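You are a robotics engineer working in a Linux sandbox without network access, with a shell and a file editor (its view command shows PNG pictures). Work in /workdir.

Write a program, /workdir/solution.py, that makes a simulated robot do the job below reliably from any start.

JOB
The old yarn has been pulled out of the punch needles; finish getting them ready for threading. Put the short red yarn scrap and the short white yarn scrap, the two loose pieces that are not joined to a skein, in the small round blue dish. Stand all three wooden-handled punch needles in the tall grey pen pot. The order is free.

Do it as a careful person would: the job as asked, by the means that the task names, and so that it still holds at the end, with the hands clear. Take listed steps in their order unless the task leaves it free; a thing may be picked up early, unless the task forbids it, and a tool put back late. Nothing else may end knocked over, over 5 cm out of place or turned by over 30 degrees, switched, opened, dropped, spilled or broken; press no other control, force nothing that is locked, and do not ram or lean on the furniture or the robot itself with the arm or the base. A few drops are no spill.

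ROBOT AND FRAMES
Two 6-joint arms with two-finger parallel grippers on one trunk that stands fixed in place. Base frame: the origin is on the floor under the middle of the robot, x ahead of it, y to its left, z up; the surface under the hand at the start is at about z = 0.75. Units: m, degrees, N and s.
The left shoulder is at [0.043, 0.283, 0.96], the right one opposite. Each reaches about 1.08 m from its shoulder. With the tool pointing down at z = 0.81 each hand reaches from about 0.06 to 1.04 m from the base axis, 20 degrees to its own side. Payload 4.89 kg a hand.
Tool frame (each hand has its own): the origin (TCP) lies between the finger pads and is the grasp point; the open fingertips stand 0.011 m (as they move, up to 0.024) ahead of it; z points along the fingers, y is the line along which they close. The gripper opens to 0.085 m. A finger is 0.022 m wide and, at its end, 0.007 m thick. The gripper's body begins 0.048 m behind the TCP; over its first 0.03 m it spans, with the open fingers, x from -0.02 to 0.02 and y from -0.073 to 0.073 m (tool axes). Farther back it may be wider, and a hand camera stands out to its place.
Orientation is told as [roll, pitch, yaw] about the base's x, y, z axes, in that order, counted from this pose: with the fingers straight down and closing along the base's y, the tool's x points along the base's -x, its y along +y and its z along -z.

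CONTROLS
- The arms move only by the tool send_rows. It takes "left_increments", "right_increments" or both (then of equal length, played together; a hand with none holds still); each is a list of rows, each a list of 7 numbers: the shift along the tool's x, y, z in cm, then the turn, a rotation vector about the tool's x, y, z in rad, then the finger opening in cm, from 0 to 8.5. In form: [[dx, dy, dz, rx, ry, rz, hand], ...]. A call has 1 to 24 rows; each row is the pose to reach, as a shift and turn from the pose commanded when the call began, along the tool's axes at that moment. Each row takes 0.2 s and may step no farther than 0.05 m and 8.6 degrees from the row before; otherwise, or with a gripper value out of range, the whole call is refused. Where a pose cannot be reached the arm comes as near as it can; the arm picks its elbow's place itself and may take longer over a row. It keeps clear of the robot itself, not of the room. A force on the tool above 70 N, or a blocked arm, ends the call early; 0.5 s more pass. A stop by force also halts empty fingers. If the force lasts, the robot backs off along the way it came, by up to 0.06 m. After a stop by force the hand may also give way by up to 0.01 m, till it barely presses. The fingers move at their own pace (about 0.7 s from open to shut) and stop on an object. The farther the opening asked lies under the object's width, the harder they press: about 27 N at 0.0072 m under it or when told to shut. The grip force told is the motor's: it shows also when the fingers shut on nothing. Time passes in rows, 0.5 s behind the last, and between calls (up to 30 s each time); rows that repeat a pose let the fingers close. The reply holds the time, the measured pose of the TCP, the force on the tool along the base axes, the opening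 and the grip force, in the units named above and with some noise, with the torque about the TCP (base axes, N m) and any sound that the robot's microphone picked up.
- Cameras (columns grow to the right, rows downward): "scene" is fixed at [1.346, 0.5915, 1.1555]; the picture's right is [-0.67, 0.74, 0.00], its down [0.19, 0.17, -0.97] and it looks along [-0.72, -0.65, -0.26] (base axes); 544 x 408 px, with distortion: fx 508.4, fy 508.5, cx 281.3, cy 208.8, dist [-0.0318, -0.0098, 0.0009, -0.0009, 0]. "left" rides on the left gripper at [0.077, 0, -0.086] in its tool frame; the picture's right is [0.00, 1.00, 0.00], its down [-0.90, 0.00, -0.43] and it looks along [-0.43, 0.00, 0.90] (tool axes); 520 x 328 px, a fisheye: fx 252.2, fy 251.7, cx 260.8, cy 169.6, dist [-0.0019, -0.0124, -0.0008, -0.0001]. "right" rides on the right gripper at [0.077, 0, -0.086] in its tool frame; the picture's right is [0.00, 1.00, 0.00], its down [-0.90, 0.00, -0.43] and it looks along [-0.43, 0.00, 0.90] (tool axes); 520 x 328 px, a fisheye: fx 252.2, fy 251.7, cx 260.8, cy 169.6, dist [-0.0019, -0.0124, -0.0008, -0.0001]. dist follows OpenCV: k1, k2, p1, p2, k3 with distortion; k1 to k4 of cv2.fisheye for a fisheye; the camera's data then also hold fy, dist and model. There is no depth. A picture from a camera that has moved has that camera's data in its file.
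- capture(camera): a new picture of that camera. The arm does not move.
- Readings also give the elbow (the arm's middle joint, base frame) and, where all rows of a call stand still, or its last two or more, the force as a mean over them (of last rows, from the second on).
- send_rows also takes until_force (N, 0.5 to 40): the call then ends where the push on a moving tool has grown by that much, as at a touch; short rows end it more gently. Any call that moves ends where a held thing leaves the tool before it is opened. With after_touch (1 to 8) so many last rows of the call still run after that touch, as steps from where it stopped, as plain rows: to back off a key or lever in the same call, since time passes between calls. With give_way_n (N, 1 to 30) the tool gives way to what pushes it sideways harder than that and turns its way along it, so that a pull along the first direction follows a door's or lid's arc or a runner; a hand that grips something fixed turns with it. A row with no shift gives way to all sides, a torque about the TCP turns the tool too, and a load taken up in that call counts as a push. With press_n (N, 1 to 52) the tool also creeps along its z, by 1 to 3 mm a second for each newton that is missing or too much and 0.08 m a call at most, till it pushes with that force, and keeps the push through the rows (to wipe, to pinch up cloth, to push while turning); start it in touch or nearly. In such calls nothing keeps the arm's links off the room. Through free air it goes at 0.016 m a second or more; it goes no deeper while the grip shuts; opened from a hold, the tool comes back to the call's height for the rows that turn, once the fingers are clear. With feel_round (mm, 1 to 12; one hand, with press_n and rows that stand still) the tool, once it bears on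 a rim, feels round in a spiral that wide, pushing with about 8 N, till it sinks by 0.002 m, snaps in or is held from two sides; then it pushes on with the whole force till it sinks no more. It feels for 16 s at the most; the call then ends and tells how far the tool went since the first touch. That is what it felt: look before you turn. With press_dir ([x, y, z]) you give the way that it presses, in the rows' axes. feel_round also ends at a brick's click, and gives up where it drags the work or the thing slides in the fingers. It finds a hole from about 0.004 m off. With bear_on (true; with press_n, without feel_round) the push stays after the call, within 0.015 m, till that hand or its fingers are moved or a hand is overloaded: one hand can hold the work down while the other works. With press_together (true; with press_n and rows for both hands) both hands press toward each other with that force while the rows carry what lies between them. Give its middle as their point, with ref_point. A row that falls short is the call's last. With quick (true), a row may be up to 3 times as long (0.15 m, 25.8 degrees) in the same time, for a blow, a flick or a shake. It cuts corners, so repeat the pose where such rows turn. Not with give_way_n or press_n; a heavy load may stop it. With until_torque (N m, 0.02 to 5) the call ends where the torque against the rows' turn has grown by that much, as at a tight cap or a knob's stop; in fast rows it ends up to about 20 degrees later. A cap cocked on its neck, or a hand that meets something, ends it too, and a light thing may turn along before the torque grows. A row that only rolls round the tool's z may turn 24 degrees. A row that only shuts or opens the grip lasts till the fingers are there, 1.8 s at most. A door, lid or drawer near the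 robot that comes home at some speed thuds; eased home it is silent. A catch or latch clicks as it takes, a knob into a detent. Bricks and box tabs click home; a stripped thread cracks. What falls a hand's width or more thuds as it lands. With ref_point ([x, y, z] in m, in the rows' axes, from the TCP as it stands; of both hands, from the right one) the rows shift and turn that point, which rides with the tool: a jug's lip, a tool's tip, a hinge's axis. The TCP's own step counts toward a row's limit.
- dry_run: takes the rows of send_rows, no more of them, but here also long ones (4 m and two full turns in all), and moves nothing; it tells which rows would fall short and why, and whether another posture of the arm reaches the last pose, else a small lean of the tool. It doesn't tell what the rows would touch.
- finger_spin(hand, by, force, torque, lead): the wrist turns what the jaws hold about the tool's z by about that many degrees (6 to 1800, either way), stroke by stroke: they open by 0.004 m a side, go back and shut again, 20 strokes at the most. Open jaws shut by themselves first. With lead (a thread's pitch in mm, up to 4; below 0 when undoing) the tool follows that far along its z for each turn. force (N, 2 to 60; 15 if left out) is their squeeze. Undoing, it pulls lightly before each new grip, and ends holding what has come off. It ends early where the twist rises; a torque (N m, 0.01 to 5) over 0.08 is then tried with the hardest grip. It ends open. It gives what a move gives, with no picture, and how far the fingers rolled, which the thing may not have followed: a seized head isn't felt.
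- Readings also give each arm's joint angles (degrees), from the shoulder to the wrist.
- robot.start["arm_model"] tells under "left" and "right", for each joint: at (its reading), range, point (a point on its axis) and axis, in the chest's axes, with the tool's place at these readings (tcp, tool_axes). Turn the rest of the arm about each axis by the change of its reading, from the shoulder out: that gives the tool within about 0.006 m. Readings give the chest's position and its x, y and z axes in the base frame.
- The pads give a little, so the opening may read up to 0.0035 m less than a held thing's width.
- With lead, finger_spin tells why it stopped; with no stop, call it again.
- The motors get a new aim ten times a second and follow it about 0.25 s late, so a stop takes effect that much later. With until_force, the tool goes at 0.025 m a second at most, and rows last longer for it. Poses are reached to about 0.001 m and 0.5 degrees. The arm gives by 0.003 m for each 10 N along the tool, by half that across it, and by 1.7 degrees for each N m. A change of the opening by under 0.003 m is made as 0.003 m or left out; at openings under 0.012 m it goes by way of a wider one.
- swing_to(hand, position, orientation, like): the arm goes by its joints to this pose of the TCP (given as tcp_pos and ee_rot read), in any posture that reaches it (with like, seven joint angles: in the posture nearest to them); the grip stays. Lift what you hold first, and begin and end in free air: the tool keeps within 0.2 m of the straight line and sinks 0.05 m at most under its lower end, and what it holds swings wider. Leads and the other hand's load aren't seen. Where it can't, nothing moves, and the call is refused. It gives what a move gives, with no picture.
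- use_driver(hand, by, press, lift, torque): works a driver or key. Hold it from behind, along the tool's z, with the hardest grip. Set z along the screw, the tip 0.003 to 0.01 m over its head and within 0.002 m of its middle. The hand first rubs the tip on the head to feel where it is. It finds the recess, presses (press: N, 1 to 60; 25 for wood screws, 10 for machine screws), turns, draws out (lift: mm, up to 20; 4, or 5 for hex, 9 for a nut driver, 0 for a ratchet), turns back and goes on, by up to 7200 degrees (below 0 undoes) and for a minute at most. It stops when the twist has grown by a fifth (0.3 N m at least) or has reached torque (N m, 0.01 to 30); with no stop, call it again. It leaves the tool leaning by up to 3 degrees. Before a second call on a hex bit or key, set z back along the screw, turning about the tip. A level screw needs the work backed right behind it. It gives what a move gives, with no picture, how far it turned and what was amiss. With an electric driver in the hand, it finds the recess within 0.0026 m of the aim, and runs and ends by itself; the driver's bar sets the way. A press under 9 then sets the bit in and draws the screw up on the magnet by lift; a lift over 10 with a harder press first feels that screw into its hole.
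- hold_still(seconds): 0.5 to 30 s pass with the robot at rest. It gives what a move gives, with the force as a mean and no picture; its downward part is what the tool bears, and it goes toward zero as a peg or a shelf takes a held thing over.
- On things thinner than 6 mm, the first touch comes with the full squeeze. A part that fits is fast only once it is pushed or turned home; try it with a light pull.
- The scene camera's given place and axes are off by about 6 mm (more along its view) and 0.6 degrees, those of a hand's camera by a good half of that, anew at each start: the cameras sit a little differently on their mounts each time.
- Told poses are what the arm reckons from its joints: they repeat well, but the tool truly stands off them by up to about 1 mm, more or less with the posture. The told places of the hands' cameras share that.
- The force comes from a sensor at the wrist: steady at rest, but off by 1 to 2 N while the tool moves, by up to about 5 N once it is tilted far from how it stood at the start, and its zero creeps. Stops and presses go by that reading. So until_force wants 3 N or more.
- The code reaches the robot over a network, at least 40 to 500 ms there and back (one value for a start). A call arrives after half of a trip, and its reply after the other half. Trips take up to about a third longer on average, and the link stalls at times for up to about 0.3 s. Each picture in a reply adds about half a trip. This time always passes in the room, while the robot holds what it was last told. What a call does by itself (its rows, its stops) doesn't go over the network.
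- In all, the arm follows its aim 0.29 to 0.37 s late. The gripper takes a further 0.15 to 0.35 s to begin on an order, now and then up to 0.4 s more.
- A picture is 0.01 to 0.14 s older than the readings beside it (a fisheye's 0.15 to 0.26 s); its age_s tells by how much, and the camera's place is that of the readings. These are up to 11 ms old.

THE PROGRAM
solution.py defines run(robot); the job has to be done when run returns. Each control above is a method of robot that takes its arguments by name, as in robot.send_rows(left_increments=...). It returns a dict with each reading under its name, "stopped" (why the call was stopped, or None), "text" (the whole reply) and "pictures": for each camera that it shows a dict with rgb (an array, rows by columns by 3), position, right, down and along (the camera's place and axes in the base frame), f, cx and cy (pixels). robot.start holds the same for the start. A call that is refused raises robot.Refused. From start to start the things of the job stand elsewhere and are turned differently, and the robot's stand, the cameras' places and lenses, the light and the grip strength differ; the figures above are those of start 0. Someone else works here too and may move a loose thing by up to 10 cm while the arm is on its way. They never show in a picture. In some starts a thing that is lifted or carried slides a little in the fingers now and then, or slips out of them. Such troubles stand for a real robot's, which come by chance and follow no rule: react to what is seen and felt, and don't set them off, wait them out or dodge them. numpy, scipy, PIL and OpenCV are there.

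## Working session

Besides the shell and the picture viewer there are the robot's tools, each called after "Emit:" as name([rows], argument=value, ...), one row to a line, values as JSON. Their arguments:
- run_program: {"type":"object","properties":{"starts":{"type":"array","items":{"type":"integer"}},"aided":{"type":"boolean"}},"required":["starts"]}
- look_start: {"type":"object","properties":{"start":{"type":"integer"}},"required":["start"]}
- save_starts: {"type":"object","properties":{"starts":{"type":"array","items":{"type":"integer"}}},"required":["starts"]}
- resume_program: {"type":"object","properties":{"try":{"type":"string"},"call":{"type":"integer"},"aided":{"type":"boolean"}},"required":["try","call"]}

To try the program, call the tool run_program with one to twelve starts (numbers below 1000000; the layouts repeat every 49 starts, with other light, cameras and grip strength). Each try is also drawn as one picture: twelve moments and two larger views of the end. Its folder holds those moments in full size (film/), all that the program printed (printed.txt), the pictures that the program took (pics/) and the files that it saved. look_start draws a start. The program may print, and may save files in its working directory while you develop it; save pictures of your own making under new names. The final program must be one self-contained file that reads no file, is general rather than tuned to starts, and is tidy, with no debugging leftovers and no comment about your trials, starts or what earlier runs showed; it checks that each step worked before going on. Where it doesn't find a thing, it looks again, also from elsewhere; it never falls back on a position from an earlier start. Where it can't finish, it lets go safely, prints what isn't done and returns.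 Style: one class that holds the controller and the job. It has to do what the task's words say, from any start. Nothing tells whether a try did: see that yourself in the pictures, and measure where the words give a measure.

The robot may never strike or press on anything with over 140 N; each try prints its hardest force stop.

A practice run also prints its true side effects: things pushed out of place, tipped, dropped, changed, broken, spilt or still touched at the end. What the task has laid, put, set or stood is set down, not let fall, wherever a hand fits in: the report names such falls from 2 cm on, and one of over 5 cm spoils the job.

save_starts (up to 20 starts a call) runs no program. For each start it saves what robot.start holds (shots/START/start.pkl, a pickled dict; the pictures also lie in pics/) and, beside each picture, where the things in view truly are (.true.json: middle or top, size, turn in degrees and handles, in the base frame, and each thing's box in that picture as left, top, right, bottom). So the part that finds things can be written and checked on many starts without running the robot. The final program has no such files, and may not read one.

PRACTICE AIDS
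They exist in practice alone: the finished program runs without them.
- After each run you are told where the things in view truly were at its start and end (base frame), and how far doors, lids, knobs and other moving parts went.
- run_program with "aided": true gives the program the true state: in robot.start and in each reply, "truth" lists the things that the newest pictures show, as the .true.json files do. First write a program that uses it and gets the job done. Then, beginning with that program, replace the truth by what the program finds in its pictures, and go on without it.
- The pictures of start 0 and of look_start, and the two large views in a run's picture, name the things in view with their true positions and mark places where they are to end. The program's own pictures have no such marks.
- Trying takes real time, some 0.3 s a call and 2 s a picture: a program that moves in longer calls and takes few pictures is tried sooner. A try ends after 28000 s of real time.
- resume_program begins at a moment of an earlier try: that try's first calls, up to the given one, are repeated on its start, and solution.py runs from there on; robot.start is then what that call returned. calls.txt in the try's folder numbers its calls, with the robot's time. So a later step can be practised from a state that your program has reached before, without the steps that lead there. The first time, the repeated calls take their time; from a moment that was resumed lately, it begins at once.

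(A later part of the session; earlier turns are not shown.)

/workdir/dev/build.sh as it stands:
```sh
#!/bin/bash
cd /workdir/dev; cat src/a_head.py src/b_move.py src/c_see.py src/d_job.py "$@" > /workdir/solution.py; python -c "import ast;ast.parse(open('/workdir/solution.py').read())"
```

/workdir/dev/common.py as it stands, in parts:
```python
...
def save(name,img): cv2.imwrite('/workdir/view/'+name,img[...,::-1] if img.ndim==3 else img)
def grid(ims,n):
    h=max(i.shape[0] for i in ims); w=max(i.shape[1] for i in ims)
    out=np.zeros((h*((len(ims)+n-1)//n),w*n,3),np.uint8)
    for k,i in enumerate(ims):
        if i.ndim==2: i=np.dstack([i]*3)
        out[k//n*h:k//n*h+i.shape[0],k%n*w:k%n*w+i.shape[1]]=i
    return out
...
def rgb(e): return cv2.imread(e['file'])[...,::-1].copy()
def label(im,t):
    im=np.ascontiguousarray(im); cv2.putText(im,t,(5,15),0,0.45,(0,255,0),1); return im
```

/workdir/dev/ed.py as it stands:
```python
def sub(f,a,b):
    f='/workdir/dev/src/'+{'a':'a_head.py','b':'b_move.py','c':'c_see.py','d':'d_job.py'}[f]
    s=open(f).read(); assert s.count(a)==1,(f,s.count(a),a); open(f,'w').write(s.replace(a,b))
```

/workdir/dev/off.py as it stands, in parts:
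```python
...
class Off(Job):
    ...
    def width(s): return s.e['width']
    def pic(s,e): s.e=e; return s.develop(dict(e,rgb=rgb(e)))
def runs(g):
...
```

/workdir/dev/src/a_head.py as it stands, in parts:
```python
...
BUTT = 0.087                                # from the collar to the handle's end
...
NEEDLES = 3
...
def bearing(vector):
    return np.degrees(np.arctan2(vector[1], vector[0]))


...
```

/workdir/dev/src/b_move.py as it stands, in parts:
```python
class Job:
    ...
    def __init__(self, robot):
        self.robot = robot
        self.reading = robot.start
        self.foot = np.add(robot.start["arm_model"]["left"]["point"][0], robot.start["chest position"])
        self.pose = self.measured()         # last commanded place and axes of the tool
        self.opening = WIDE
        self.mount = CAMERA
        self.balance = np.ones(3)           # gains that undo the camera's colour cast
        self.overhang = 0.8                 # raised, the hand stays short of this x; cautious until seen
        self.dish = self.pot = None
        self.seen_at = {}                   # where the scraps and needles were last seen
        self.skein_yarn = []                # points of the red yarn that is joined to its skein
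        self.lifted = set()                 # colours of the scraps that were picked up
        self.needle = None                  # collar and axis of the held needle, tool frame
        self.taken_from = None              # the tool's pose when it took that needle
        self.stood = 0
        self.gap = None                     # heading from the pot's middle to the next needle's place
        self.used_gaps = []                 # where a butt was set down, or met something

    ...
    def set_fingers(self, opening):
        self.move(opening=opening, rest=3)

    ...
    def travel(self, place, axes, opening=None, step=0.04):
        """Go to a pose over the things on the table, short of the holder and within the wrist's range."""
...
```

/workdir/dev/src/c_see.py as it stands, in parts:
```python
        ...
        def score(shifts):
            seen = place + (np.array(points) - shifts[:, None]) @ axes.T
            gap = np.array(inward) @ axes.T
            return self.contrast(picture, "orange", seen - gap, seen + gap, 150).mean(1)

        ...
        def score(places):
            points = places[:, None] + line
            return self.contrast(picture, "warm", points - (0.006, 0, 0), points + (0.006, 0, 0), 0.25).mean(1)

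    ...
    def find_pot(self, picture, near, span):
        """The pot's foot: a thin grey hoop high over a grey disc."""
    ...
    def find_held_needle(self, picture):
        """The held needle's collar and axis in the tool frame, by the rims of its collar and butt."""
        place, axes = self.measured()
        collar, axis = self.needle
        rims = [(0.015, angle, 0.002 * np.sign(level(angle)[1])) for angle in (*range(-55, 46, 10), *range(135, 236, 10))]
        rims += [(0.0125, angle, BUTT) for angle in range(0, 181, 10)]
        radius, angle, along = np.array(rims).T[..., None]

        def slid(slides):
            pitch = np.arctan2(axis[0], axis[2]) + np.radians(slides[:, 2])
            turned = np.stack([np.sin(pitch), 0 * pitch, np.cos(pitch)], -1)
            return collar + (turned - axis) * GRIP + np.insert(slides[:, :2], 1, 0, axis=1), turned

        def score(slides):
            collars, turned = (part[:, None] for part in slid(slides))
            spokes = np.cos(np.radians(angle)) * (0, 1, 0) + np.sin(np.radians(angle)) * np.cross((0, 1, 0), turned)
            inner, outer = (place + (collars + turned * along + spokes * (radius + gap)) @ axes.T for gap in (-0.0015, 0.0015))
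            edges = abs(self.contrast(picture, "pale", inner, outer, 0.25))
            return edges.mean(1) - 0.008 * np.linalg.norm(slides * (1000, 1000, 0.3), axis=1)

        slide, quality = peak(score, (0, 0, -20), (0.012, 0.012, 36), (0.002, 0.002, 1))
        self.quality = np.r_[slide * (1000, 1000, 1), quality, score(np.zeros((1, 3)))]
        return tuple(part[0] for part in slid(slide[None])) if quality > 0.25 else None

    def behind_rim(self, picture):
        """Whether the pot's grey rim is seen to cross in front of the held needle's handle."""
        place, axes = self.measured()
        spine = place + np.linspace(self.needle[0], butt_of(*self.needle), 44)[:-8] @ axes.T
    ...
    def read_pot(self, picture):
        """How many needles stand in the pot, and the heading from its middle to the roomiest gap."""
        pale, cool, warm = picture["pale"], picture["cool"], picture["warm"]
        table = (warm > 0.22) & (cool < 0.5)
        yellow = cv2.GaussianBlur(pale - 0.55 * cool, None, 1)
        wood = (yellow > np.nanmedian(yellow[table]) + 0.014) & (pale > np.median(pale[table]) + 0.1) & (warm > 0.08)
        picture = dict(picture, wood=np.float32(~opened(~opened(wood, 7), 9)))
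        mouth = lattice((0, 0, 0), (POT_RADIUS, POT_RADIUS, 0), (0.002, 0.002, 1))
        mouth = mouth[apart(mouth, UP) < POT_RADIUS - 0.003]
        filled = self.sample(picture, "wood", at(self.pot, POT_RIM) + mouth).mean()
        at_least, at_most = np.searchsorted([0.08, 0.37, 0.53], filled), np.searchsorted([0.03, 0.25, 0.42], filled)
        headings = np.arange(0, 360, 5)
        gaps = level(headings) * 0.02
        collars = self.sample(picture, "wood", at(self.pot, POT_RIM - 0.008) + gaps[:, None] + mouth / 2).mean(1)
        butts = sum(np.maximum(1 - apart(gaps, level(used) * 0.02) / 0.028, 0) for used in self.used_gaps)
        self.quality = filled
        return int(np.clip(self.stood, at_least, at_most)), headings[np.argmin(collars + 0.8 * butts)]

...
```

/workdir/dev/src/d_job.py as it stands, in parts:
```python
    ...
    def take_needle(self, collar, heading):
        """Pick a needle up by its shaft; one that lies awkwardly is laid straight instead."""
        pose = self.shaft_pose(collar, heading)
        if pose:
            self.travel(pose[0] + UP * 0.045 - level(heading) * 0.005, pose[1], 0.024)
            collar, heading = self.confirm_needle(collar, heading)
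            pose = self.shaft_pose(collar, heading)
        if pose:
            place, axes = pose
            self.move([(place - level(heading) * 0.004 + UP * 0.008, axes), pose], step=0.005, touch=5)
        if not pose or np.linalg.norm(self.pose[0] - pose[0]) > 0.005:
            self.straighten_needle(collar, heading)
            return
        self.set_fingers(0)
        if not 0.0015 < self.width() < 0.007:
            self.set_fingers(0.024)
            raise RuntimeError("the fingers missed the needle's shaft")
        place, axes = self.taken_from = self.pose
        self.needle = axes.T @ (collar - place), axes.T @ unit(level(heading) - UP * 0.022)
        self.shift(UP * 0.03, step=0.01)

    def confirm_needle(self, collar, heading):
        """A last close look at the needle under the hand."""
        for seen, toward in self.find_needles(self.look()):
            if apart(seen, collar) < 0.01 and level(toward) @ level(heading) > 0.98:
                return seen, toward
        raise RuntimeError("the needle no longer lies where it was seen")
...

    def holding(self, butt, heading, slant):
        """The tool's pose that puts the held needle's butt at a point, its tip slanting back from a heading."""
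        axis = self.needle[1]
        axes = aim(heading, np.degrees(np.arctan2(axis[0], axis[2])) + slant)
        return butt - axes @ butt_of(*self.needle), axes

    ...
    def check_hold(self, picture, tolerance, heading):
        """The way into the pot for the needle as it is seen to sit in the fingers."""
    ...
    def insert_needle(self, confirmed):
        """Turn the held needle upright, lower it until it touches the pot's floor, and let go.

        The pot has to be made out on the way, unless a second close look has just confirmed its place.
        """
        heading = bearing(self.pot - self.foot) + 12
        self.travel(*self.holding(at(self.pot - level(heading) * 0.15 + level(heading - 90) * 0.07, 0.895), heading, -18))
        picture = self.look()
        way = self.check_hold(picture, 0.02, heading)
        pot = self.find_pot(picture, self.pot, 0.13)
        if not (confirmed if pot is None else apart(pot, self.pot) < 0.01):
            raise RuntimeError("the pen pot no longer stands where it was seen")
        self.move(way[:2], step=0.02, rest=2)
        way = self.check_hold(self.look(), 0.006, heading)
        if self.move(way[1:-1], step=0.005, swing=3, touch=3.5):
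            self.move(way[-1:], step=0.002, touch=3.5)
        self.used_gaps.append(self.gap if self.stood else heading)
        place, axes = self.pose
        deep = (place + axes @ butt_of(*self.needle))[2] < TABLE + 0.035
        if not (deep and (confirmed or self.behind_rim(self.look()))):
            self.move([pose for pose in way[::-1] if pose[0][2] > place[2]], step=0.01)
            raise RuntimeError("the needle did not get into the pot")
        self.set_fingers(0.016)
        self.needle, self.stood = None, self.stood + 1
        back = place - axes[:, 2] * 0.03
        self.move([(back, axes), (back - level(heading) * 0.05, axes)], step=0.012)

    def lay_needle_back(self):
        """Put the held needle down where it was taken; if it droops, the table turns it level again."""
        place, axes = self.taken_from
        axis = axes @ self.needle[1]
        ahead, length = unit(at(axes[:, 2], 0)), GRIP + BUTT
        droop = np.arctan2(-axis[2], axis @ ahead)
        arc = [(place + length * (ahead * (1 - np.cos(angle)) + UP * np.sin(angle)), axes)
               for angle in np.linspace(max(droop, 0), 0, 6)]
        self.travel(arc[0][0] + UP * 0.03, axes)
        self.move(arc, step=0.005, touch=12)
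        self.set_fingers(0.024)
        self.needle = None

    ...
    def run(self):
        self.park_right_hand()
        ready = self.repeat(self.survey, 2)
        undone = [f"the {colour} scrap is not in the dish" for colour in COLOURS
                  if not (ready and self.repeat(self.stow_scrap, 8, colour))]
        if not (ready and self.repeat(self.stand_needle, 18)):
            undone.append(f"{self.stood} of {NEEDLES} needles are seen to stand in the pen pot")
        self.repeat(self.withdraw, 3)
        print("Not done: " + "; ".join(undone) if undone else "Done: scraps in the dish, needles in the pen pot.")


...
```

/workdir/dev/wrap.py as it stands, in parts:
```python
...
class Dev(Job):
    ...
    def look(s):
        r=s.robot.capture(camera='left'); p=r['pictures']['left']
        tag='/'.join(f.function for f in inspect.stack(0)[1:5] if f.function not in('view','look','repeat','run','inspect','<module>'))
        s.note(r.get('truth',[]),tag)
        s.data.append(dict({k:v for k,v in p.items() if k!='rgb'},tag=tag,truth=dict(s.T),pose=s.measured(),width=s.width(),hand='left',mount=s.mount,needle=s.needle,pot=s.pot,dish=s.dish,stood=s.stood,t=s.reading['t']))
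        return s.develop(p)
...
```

```bash
cd /workdir/dev; cat > t19.py <<'E'
from off import *
out=[]
for g in('010_*','012_*','017_*'):
    for r,j,es in runs(g):
        for k,e in enumerate(es[:-1]):
            if e['tag'].startswith('insert_needle') and es[k+1]['tag'].startswith('insert_needle') and not es[k-1]['tag'].startswith('insert_needle'):
                row=[]
                for f in es[k:k+2]:
                    p=j.pic(f); j.needle=e['needle']; j.find_held_needle(p); row+=list(j.quality)
                out.append((r,e['t'],e['stood'],row))
pickle.dump(out,open('t19.pkl','wb'))
A=np.array([o[3] for o in out])
print(len(A)); print(np.percentile(A,[0,5,25,50,75,95,100],axis=0))
for o in out:
    a=o[3]
    if abs(a[2]+3.7)>1.5 or abs(a[7]+1.7)>1.3 or a[3]<.5 or a[8]<.55: print(o[:3],np.array(a))
E
time python t19.py
```

```text
120
[[ -0.67  -8.44 -11.11   0.3    0.12  -0.89  -3.33  -9.89   0.42   0.13]
 [  0.67  -6.23  -8.12   0.36   0.17  -0.44  -1.12  -5.48   0.47   0.25]
 [  1.5   -4.67  -4.     0.43   0.24   0.22  -0.44  -2.33   0.61   0.38]
 [  2.44  -3.56  -3.44   0.49   0.3    0.89  -0.22  -1.89   0.67   0.47]
 [  3.11  -2.22  -2.67   0.55   0.38   1.56   0.22  -1.53   0.72   0.53]
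 [  5.16  -0.22  -1.77   0.66   0.5    2.89   1.11  -0.78   0.77   0.63]
 [ 12.     2.     4.89   0.71   0.61   6.89   3.56   4.44   0.78   0.69]]
('010_start101', 139.3, 0) [12.   -2.   -9.78  0.43  0.22  0.22 -0.22 -1.89  0.73  0.48]
('010_start101', 185.4, 1) [11.56  2.   -9.11  0.41  0.2   0.67  0.   -2.44  0.64  0.4 ]
('010_start101', 230.7, 2) [ 2.67 -2.44 -3.44  0.43  0.27  1.11  0.22 -2.11  0.67  0.47]
('010_start101', 256.8, 2) [ 11.56  -0.67 -11.11   0.43   0.16  -0.89  -0.89  -2.78   0.58   0.22]
('010_start104', 160.0, 0) [ 2.   -5.33 -4.11  0.39  0.21 -0.22 -0.22 -2.11  0.67  0.39]
('010_start104', 214.7, 1) [ 2.89 -6.22 -3.78  0.45  0.32  0.   -0.22 -1.44  0.61  0.45]
('010_start105', 133.7, 0) [  1.33  -2.22 -10.56   0.3    0.12   0.22  -0.22  -9.89   0.66   0.24]
('010_start105', 176.6, 0) [ 1.11 -2.22 -2.56  0.35  0.23 -0.22 -0.44 -1.67  0.7   0.48]
('010_start105', 222.9, 1) [ 2.44 -2.67 -2.89  0.36  0.31  2.89  1.33 -1.33  0.6   0.4 ]
('010_start105', 268.6, 2) [ 2.   -3.11 -2.33  0.43  0.36  0.22  0.   -1.    0.61  0.56]
('010_start106', 158.5, 0) [ 1.11 -0.22 -1.89  0.37  0.24  0.67  0.   -1.78  0.75  0.58]
('010_start106', 212.9, 1) [ 2.89 -1.11 -3.    0.4   0.32  5.33  1.56 -1.11  0.7   0.25]
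('010_start106', 265.9, 2) [ 1.33  0.22 -1.89  0.45  0.31  0.67  0.   -1.67  0.68  0.53]
('010_start106', 296.5, 2) [ 1.56 -0.89 -3.    0.46  0.22  0.89  0.   -2.56  0.66  0.43]
('010_start107', 149.5, 0) [ 2.67 -5.56 -4.11  0.36  0.22  0.67  0.44 -2.11  0.54  0.41]
('010_start107', 202.9, 1) [ 3.33 -5.78 -4.67  0.49  0.29  0.44  0.   -2.22  0.67  0.42]
('010_start108', 149.8, 0) [ 0.44 -2.44 -1.67  0.48  0.32  0.   -0.22 -0.89  0.74  0.61]
('010_start108', 202.0, 1) [ 1.56 -6.   -3.22  0.49  0.26 -0.44 -1.33 -1.22  0.7   0.42]
('010_start108', 253.9, 2) [ 4.67 -3.33 -9.33  0.52  0.27  3.33 -0.22 -8.    0.71  0.2 ]
('010_start109', 147.4, 0) [ 1.11 -3.78 -6.    0.5   0.17 -0.22 -0.22 -4.67  0.7   0.28]
('010_start109', 199.9, 1) [ 2.89 -2.44 -2.44  0.52  0.45  2.22  0.22  1.22  0.56  0.24]
('010_start110', 166.0, 0) [ 1.56 -3.56 -2.11  0.48  0.41  0.22  0.   -0.78  0.72  0.69]
('010_start111', 141.9, 0) [ 1.56 -5.56 -3.56  0.42  0.21 -0.22 -0.67 -1.67  0.73  0.47]
('010_start111', 190.2, 1) [ 1.33 -7.11 -3.44  0.42  0.22 -0.67 -1.56 -1.22  0.67  0.4 ]
('010_start111', 237.2, 2) [ 2.44 -6.   -3.    0.46  0.37  0.22  0.   -0.78  0.68  0.65]
('010_start99', 198.0, 0) [ 2.89 -4.44 -3.44  0.45  0.34  1.11 -0.44 -1.89  0.75  0.57]
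('010_start99', 248.9, 1) [ 1.33 -3.11 -3.22  0.45  0.27  0.   -0.67 -2.    0.71  0.4 ]
('010_start99', 327.3, 2) [ 1.78 -2.22 -4.44  0.49  0.21  0.44  0.   -3.33  0.68  0.38]
('010_start99', 354.8, 2) [ 2.44 -5.33 -6.67  0.6   0.22  0.   -0.22 -4.67  0.74  0.31]
('012_start116', 145.1, 0) [ 0.67 -2.89 -3.56  0.5   0.22  2.44  1.78 -2.56  0.71  0.5 ]
('012_start116', 194.4, 1) [ 1.56 -1.78 -4.44  0.52  0.25  0.89  0.67 -3.78  0.75  0.34]
('012_start117', 145.4, 0) [ 1.56 -1.78 -3.44  0.41  0.23  0.22  0.22 -2.33  0.67  0.4 ]
('012_start117', 195.9, 1) [ 2.44 -2.89 -3.56  0.43  0.28  1.11 -0.22 -2.33  0.67  0.46]
('012_start117', 245.8, 2) [ 2.44 -4.89 -3.44  0.43  0.31  0.44 -0.67 -1.67  0.6   0.47]
('012_start118', 137.5, 0) [ 1.78 -3.78 -3.44  0.49  0.3   0.    0.22 -2.    0.73  0.46]
('012_start118', 186.3, 1) [ 2.67 -3.78 -3.33  0.49  0.39  1.11  0.44 -1.67  0.66  0.52]
('012_start119', 149.8, 0) [ 3.33 -6.   -3.78  0.64  0.51  2.44 -2.89 -3.22  0.56  0.47]
('012_start119', 188.6, 0) [ 4.   -6.67 -6.89  0.61  0.21  2.89 -3.33 -6.22  0.58  0.33]
('012_start119', 227.6, 0) [ 0.89 -2.22 -2.56  0.67  0.4   1.56  0.22  0.67  0.55  0.38]
('012_start119', 265.9, 0) [ 1.56 -0.22  1.11  0.66  0.37  2.89  0.67 -1.    0.55  0.3 ]
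('012_start119', 303.9, 0) [ 6.   -0.22  2.56  0.57  0.16  6.89  3.56 -1.78  0.47  0.13]
('012_start119', 356.9, 1) [ 4.22 -4.44 -3.44  0.67  0.57  3.56  1.78 -3.    0.43  0.27]
('012_start119', 395.3, 1) [ 2.22 -3.56 -2.56  0.58  0.53  0.22  0.22 -1.56  0.44  0.37]
('012_start119', 433.8, 1) [ 2.44 -3.56 -6.22  0.51  0.25  0.89 -0.22 -5.44  0.51  0.27]
('012_start119', 471.6, 1) [ 1.11 -1.33  0.    0.61  0.52  0.67 -0.22 -0.33  0.48  0.47]
('012_start119', 549.0, 1) [ 0.89 -0.67 -2.56  0.65  0.4   0.44 -0.22 -2.56  0.44  0.33]
('012_start119', 587.6, 1) [ 1.33 -0.89 -8.33  0.63  0.24  1.56 -0.89 -8.44  0.5   0.26]
('012_start119', 641.5, 2) [ 2.22 -4.   -4.11  0.71  0.35  1.56 -0.67 -6.67  0.45  0.3 ]
('012_start119', 671.5, 2) [ 2.22 -4.   -1.78  0.6   0.59  0.67  0.   -1.33  0.53  0.5 ]
('012_start119', 709.5, 2) [ 2.44 -0.89 -8.11  0.63  0.24  2.44 -0.22 -8.11  0.51  0.28]
('012_start120', 138.8, 0) [ 3.11 -4.89 -3.44  0.49  0.42  1.56 -0.44 -1.89  0.71  0.62]
('012_start120', 188.6, 1) [ 4.44 -5.33 -4.22  0.48  0.39  2.67 -0.67 -2.44  0.74  0.55]
('012_start121', 138.8, 0) [ 2.22 -4.67 -3.78  0.42  0.24  0.    0.   -1.67  0.7   0.51]
('012_start121', 187.5, 1) [ 2.44 -4.44 -3.89  0.49  0.31  0.22  0.   -2.    0.66  0.44]
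('012_start123', 159.0, 0) [ 1.11 -4.89 -3.44  0.46  0.17 -0.67 -1.11 -1.89  0.78  0.37]
('012_start123', 210.6, 1) [ 1.11 -2.89 -3.33  0.49  0.24  0.    0.22 -2.22  0.77  0.47]
('012_start124', 146.8, 0) [ 3.56 -6.44 -3.78  0.46  0.38  1.11 -0.44 -1.33  0.7   0.63]
('012_start124', 181.1, 0) [ 5.11 -4.67 -5.22  0.49  0.29  2.67  0.44 -3.    0.72  0.38]
('012_start150', 135.8, 0) [ 0.   -0.22 -1.67  0.43  0.26  0.   -0.22 -1.56  0.75  0.48]
('012_start150', 182.7, 1) [ 1.33 -1.11 -2.44  0.46  0.33  0.89  0.44 -2.    0.74  0.48]
('012_start150', 229.3, 2) [ 0.67 -0.44 -2.67  0.49  0.27  0.    0.   -2.11  0.64  0.34]
('012_start155', 148.9, 0) [ 2.22 -1.56 -3.78  0.37  0.19  1.33  0.89 -0.56  0.73  0.62]
('012_start155', 201.1, 1) [ 2.67 -1.78 -3.11  0.38  0.29  1.11  0.67 -1.78  0.71  0.53]
('012_start155', 252.3, 2) [ 1.11 -2.   -3.33  0.41  0.2   1.33  0.44 -0.89  0.66  0.62]
('017_start119', 259.1, 2) [ 0.89 -4.22 -3.    0.71  0.39  0.44 -0.67 -5.44  0.47  0.32]
('017_start119', 289.1, 2) [ 3.78 -3.78  4.89  0.61  0.23  2.67 -1.11  4.44  0.42  0.13]
('017_start122', 146.7, 0) [ 3.33 -3.33 -4.    0.48  0.38  1.78  0.   -2.33  0.66  0.46]
('017_start122', 192.0, 1) [ 3.11 -3.11 -3.67  0.49  0.35  1.56  0.   -2.33  0.67  0.46]
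('017_start122', 236.0, 2) [ 2.89 -5.33 -4.56  0.49  0.25  0.67 -0.89 -2.44  0.63  0.38]
('017_start199', 139.4, 0) [ 1.11 -4.   -2.56  0.4   0.25 -0.44 -0.22 -1.11  0.77  0.53]
('017_start199', 187.4, 1) [ 2.89 -3.78 -3.56  0.45  0.35  1.33  0.   -1.89  0.76  0.58]
('017_start199', 234.6, 2) [ 1.11 -2.67 -2.67  0.48  0.28  0.    0.   -1.56  0.63  0.43]
('017_start203', 142.4, 0) [ 1.78 -2.   -2.78  0.41  0.27  0.44  0.22 -1.56  0.74  0.55]
('017_start203', 191.3, 1) [ 3.11 -2.22 -3.33  0.46  0.32  2.    0.89 -2.11  0.67  0.46]
('017_start203', 239.4, 2) [ 1.78 -2.67 -3.11  0.46  0.29  0.22 -0.44 -1.67  0.68  0.44]
('017_start205', 137.2, 0) [ 1.56 -3.33 -3.33  0.4   0.22  0.   -0.44 -2.    0.76  0.47]
('017_start205', 186.1, 1) [ 1.78 -3.78 -3.44  0.43  0.26  0.22 -0.44 -2.    0.74  0.45]
('017_start257', 159.1, 0) [ 0.44 -0.67 -3.11  0.32  0.16  0.   -0.44 -3.11  0.73  0.38]
('017_start257', 212.9, 1) [ 3.56 -3.56 -2.67  0.38  0.31  1.56  0.22 -1.22  0.7   0.62]
('017_start257', 265.5, 2) [ 2.44 -4.89 -3.56  0.4   0.28  0.22  0.   -1.67  0.7   0.56]
('017_start260', 135.4, 0) [ 3.11 -5.78 -3.67  0.47  0.33  0.44 -0.44 -1.11  0.74  0.66]
('017_start260', 183.3, 1) [-0.67 -0.67 -4.56  0.35  0.17  0.89 -2.   -2.67  0.6   0.37]
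('017_start297', 143.3, 0) [ 1.33  0.   -2.    0.42  0.29  1.56  0.22 -2.22  0.74  0.53]
('017_start297', 192.2, 1) [ 7.78 -8.44 -7.    0.45  0.31  2.22  1.11 -2.44  0.69  0.41]
('017_start297', 239.8, 2) [ 6.22 -7.56 -6.22  0.46  0.27  1.78 -0.44 -2.56  0.63  0.46]
('017_start346', 142.0, 0) [ 1.56 -3.11 -2.56  0.43  0.32  0.44 -0.22 -1.44  0.78  0.64]
('017_start346', 237.5, 2) [ 4.   -2.22 -5.22  0.53  0.23  3.11  1.11 -1.44  0.67  0.48]
('017_start354', 156.9, 0) [ 1.78 -1.11 -2.44  0.31  0.23  0.22 -0.22 -1.67  0.59  0.45]
('017_start354', 210.1, 1) [ 3.11 -2.22 -3.22  0.37  0.3   1.11  0.   -1.67  0.57  0.49]
('017_start354', 262.6, 2) [ 1.11 -0.67 -2.    0.4   0.3   0.22 -0.44 -1.56  0.55  0.43]
real	0m44.286s
user	0m40.665s
sys	0m3.439s
```

```bash
cd /workdir/dev; python - <<'E'
from ed import *
sub('c','rims += [(0.0125, angle, BUTT) for angle in range(0, 181, 10)]','rims += [(0.0125, angle, BUTT - 0.002) for angle in range(0, 181, 10)]')
E
sed -i 's/if abs(a\[2\]+3.7)>1.5 or abs(a\[7\]+1.7)>1.3 or a\[3\]<.5 or a\[8\]<.55/if abs(a[7])>1.5 or a[8]<.55 or a[8]-a[9]>.2/' t19.py; python t19.py
```

```text
120
[[ -0.67  -7.78 -10.44   0.31   0.12  -0.89  -3.56  -9.     0.42   0.12]
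 [  0.44  -7.33  -7.38   0.36   0.22  -0.44  -1.78  -4.59   0.47   0.25]
 [  1.33  -5.11  -3.25   0.43   0.32   0.    -0.67  -1.33   0.61   0.49]
 [  2.22  -4.    -2.67   0.49   0.39   0.67  -0.22  -1.     0.67   0.57]
 [  3.11  -1.78  -1.89   0.55   0.43   1.56   0.    -0.56   0.72   0.64]
 [  5.79  -0.22  -0.18   0.66   0.54   2.89   0.44   0.34   0.77   0.72]
 [ 12.44   2.44   5.56   0.7    0.64   6.67   3.33   3.89   0.78   0.77]]
('010_start101', 256.8, 2) [ 11.56  -1.33 -10.44   0.44   0.19  -0.89  -0.89  -1.78   0.57   0.26]
('010_start102', 183.0, 1) [ 2.89 -2.22 -1.67  0.51  0.41  2.44  0.22 -1.    0.69  0.49]
('010_start105', 133.7, 0) [ 1.33 -2.   -9.67  0.31  0.12  0.22 -0.89 -9.    0.66  0.24]
('010_start105', 222.9, 1) [ 2.22 -2.89 -1.89  0.37  0.35  2.89  0.89 -0.33  0.59  0.25]
('010_start106', 212.9, 1) [ 2.89 -1.33 -2.    0.4   0.36  5.56  0.67 -0.33  0.7   0.25]
('010_start107', 149.5, 0) [-0.44 -1.56 -0.33  0.35  0.3   0.44  0.22 -1.    0.53  0.5 ]
('010_start108', 253.9, 2) [ 4.67 -3.78 -8.67  0.53  0.27  3.33 -0.67 -7.22  0.71  0.2 ]
('010_start109', 147.4, 0) [ 1.11 -4.22 -5.22  0.5   0.17 -0.22 -0.67 -3.78  0.71  0.28]
('010_start109', 199.9, 1) [ 2.89 -2.89 -1.67  0.52  0.42  2.    0.44  2.33  0.56  0.25]
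('010_start99', 327.3, 2) [ 2.   -3.11 -3.67  0.49  0.26  0.44 -0.44 -2.33  0.68  0.44]
('010_start99', 354.8, 2) [ 2.44 -5.78 -6.    0.6   0.22  0.   -0.67 -3.78  0.74  0.3 ]
('012_start116', 194.4, 1) [ 0.89 -1.33 -3.    0.52  0.29  0.89  0.22 -2.89  0.75  0.41]
('012_start116', 241.9, 2) [ 1.33 -4.89 -3.    0.55  0.31 -0.44 -0.67 -1.33  0.68  0.44]
('012_start118', 233.7, 2) [ 2.44 -6.44 -3.44  0.56  0.41  1.56 -0.44 -2.11  0.65  0.54]
('012_start119', 149.8, 0) [ 3.56 -6.67 -3.11  0.64  0.55  2.44 -3.33 -2.44  0.55  0.52]
('012_start119', 188.6, 0) [ 4.44 -7.78 -6.44  0.61  0.25  2.67 -3.56 -5.22  0.57  0.35]
('012_start119', 227.6, 0) [ 0.89 -2.67 -1.78  0.67  0.55  1.56  0.    1.44  0.55  0.42]
('012_start119', 265.9, 0) [ 1.56 -0.67  1.78  0.66  0.36  2.89  0.44 -0.22  0.55  0.3 ]
('012_start119', 303.9, 0) [ 5.78 -0.22  3.44  0.58  0.16  6.67  3.33 -0.89  0.48  0.12]
('012_start119', 356.9, 1) [ 4.89 -6.   -3.33  0.67  0.46  4.22  0.   -2.67  0.42  0.26]
('012_start119', 395.3, 1) [ 2.   -3.56 -1.56  0.58  0.56  0.22  0.   -0.67  0.44  0.43]
('012_start119', 433.8, 1) [ 2.   -3.33 -5.11  0.51  0.28  0.67 -0.22 -4.44  0.5   0.27]
('012_start119', 471.6, 1) [ 1.11 -1.78  0.67  0.61  0.48  0.67 -0.67  0.44  0.47  0.44]
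('012_start119', 549.0, 1) [ 0.67 -0.44 -1.67  0.65  0.51  0.22 -0.22 -1.67  0.43  0.34]
('012_start119', 587.6, 1) [ 0.89 -0.67 -7.33  0.63  0.24  1.78 -1.78 -8.    0.49  0.28]
('012_start119', 641.5, 2) [ 2.44 -4.67 -3.56  0.7   0.5   1.33 -0.89 -5.56  0.45  0.36]
('012_start119', 671.5, 2) [ 2.   -3.78 -0.78  0.61  0.5   0.67 -0.44 -0.56  0.52  0.51]
('012_start119', 709.5, 2) [ 2.22 -1.11 -7.22  0.63  0.24  2.44 -0.89 -7.44  0.51  0.27]
('012_start120', 188.6, 1) [ 4.44 -5.78 -3.44  0.48  0.4   2.89 -1.33 -1.78  0.74  0.56]
('012_start123', 159.0, 0) [ 1.33 -5.56 -2.67  0.46  0.27 -0.44 -1.78 -1.    0.77  0.56]
('012_start124', 181.1, 0) [ 4.67 -4.44 -4.    0.49  0.39  2.67  0.   -2.    0.72  0.52]
('012_start148', 295.1, 2) [ 0.89 -5.11 -2.89  0.58  0.25 -0.67 -1.11 -1.    0.72  0.47]
('012_start155', 148.9, 0) [ 2.   -1.56 -2.56  0.37  0.29  1.11  0.89  0.56  0.72  0.48]
('017_start119', 152.9, 0) [ 3.33 -4.44 -2.33  0.67  0.54  2.67 -2.22 -2.    0.59  0.53]
('017_start119', 259.1, 2) [ 1.11 -4.89 -2.44  0.7   0.57  0.44 -0.89 -4.56  0.47  0.4 ]
('017_start119', 289.1, 2) [ 4.   -4.44  5.56  0.61  0.22  2.67 -0.89  3.89  0.44  0.13]
('017_start257', 159.1, 0) [ 0.44 -0.67 -2.11  0.32  0.2   0.   -0.67 -2.11  0.73  0.49]
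('017_start260', 183.3, 1) [-0.67 -1.11 -3.56  0.35  0.25  0.67 -2.   -1.56  0.59  0.51]
('017_start297', 192.2, 1) [ 6.89 -7.78 -5.67  0.45  0.41  2.44  0.44 -1.78  0.69  0.53]
('017_start297', 239.8, 2) [ 6.   -7.56 -5.33  0.47  0.4   1.78 -0.67 -1.67  0.63  0.58]
('017_start346', 190.3, 1) [ 0.89 -0.44  0.78  0.49  0.33  2.22 -0.67 -0.44  0.78  0.47]
('017_start346', 237.5, 2) [ 4.44 -3.56 -4.78  0.52  0.32  3.33  0.22 -0.78  0.66  0.35]
('017_start354', 262.6, 2) [ 0.67 -0.22 -0.67  0.4   0.4   0.   -0.44 -0.33  0.55  0.54]
```

```bash
cd /workdir/dev; cat > t20.py <<'E'
from off import *
for g in('010_*','012_*','017_*'):
    for r,j,es in runs(g):
        out=[]; j.used_gaps=[]; last=None
        for k,e in enumerate(es):
            if e['tag'].startswith('inspect_pot') and (k+1==len(es) or not es[k+1]['tag'].startswith('inspect_pot')):
                p=j.pic(e); j.pot=j.find_pot(p,e['pot'],.13) if e['pot'] is not None else None
                if j.pot is None: continue
                h=bearing(j.pot-j.foot)+12
                if e['stood']>len(j.used_gaps): j.used_gaps.append(last if j.used_gaps else h)
                j.stood=e['stood']; n,last=j.read_pot(p)
                if 0<n<3: out.append((n,int((last-h+180)%360-180)))
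        print(r,out)
E
time python t20.py
```

```text
010_start101 [(1, 90), (2, -54), (2, -59)]
010_start102 [(1, 94), (2, -90)]
010_start103 [(1, 87), (2, -87)]
010_start104 [(1, 89), (2, -80)]
010_start105 [(1, 89), (2, 154)]
010_start106 [(1, 92), (2, -62), (2, -67)]
010_start107 [(1, 88), (2, -81)]
010_start108 [(1, 91), (2, -83)]
010_start109 [(1, 91), (2, -62)]
010_start110 [(1, 89), (2, 139)]
010_start111 [(1, 89), (2, -60)]
010_start99 [(1, 89), (2, -59), (2, 135), (2, -99)]
012_start116 [(1, 92), (2, -87)]
012_start117 [(1, 91), (2, -88)]
012_start118 [(1, -93), (2, 86)]
012_start119 [(1, 158), (1, 133), (1, 128), (1, 123), (1, 123), (1, 133), (1, 138), (2, -91), (2, 83), (2, 68)]
012_start120 [(1, 89), (2, -90)]
012_start121 [(1, 88), (2, -91)]
012_start122 []
012_start123 [(1, 88), (2, -91)]
012_start124 [(1, 88), (2, -86)]
012_start148 [(1, 89), (2, -90)]
012_start150 [(1, 90), (2, -89)]
012_start155 [(1, 92), (2, -87)]
017_start119 [(1, 88), (2, -91), (2, -96)]
017_start122 [(1, 88), (2, -86)]
017_start199 [(1, 90), (2, -89)]
017_start203 [(1, 89), (2, -85)]
017_start205 [(1, 93), (2, -91)]
017_start257 [(1, 89), (2, -90)]
017_start260 [(1, -89), (2, 90)]
017_start297 [(1, 90), (2, -89)]
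017_start346 [(1, 90), (2, -89)]
017_start354 [(1, 87), (2, -87)]
real	0m30.121s
user	0m29.800s
sys	0m0.171s
```

```bash
cd /workdir/dev; cat > t21.py <<'E'
from off import *
ims=[]
for r,j,es in runs('017_start119'):
    for e in es:
        if 200<e['t']<300 and ('insert' in e['tag'] or 'inspect_pot' in e['tag']):
            im=rgb(e)
            im=cv2.resize(im[20:260,150:370],None,fx=1.7,fy=1.7,interpolation=cv2.INTER_CUBIC)
            ims.append(label(im,'%.0f %s'%(e['t'],e['tag'][:12])))
save('a.png',grid(ims,4))
E
python t21.py; cat /workdir/runs/017_start119/printed.txt
```

```text
t 263.2 refit [ 0.4444 -0.6667 -5.4444  0.466   0.3209]
Trying again: the needle did not get into the pot
t 293.2 refit [ 2.6667 -1.1111  4.4444  0.4231  0.135 ]
Giving up: the pen pot is not to be seen
Not done: 3 of 3 needles are seen to stand in the pen pot
```

View /workdir/view/a.png

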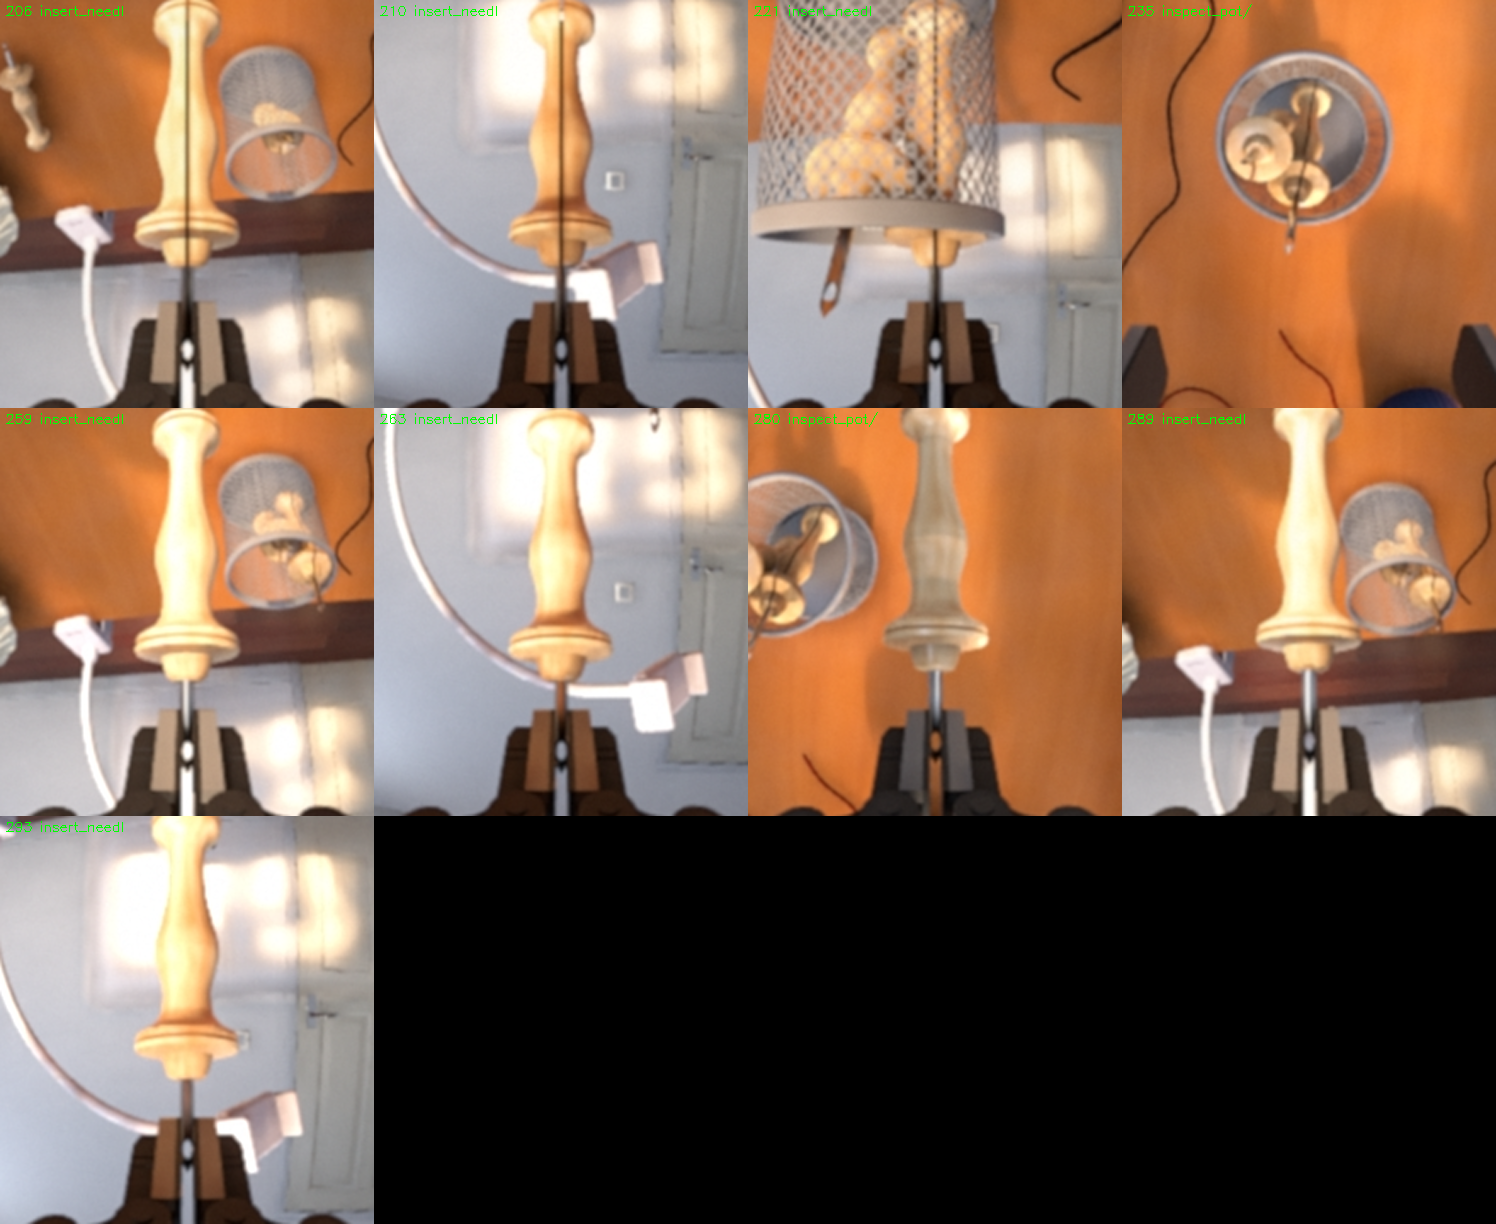

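```bash
cd /workdir/dev; python - <<'E'
from ed import *
sub('c','''        self.quality = np.r_[slide * (1000, 1000, 1), quality, score(np.zeros((1, 3)))]
        return tuple(part[0] for part in slid(slide[None])) if quality > 0.25 else None
''','''        self.quality = np.r_[slide * (1000, 1000, 1), quality, score(np.zeros((1, 3)))]
        if quality < 0.25:
            return None
        plainly_slid = quality > score(np.zeros((1, 3)))[0] + 0.12
        return tuple(part[0] for part in slid(slide[None])) if plainly_slid else self.needle
''')
sub('c','''        headings = np.arange(0, 360, 5)
''','''        headings = self.toward_pot() + np.r_[-105:-60:5, 65:110:5]
''')
sub('c','''"""How many needles stand in the pot, and the heading from its middle to the roomiest gap."""''','''"""How many needles stand in the pot, and the heading from its middle to the roomier side."""''')
sub('d','''    def holding(self, butt, heading, slant):''','''    def toward_pot(self):
        """The heading along which the hand comes up to the pot."""
        return bearing(self.pot - self.foot) + 12

    def holding(self, butt, heading, slant):''')
sub('d','''        heading = bearing(self.pot - self.foot) + 12
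        self.travel(''','''        heading = self.toward_pot()
        self.travel(''')
sub('d','''        self.used_gaps.append(self.gap if self.stood else heading)
        place, axes = self.pose
''','''        place, axes = self.pose
''')
sub('d','''step=0.01)
            raise RuntimeError("the needle did not get into the pot")
        self.set_fingers(0.016)
''','''step=0.01)
            if not deep:
                self.lay_needle_back()
            raise RuntimeError("the needle did not get into the pot")
        self.set_fingers(0.016)
        self.used_gaps.append(self.gap if self.stood else heading)
''')
sub('d','way = self.check_hold(self.look(), 0.006, heading)','way = self.check_hold(self.look(), 0.005, heading)')
sub('b','# where a butt was set down, or met something','# such headings of the needles that were let go')
E
./build.sh wrap.py
```

```text
(no output)
```

```bash
cd /workdir/dev; python - <<'E'
from ed import *
sub('d','''        """Put the held needle down where it was taken; if it droops, the table turns it level again."""
''','''        """Put the held needle down where it was taken; if it droops, the table turns it level again."""
        if self.width() < 0.0015:
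            raise RuntimeError("the needle has left the fingers")
''')
sub('d','''undone.append(f"{self.stood} of {NEEDLES} needles are seen to stand in the pen pot")''','''undone.append("not all needles are seen to stand in the pen pot")''')
E
./build.sh wrap.py
```

```text
(no output)
```

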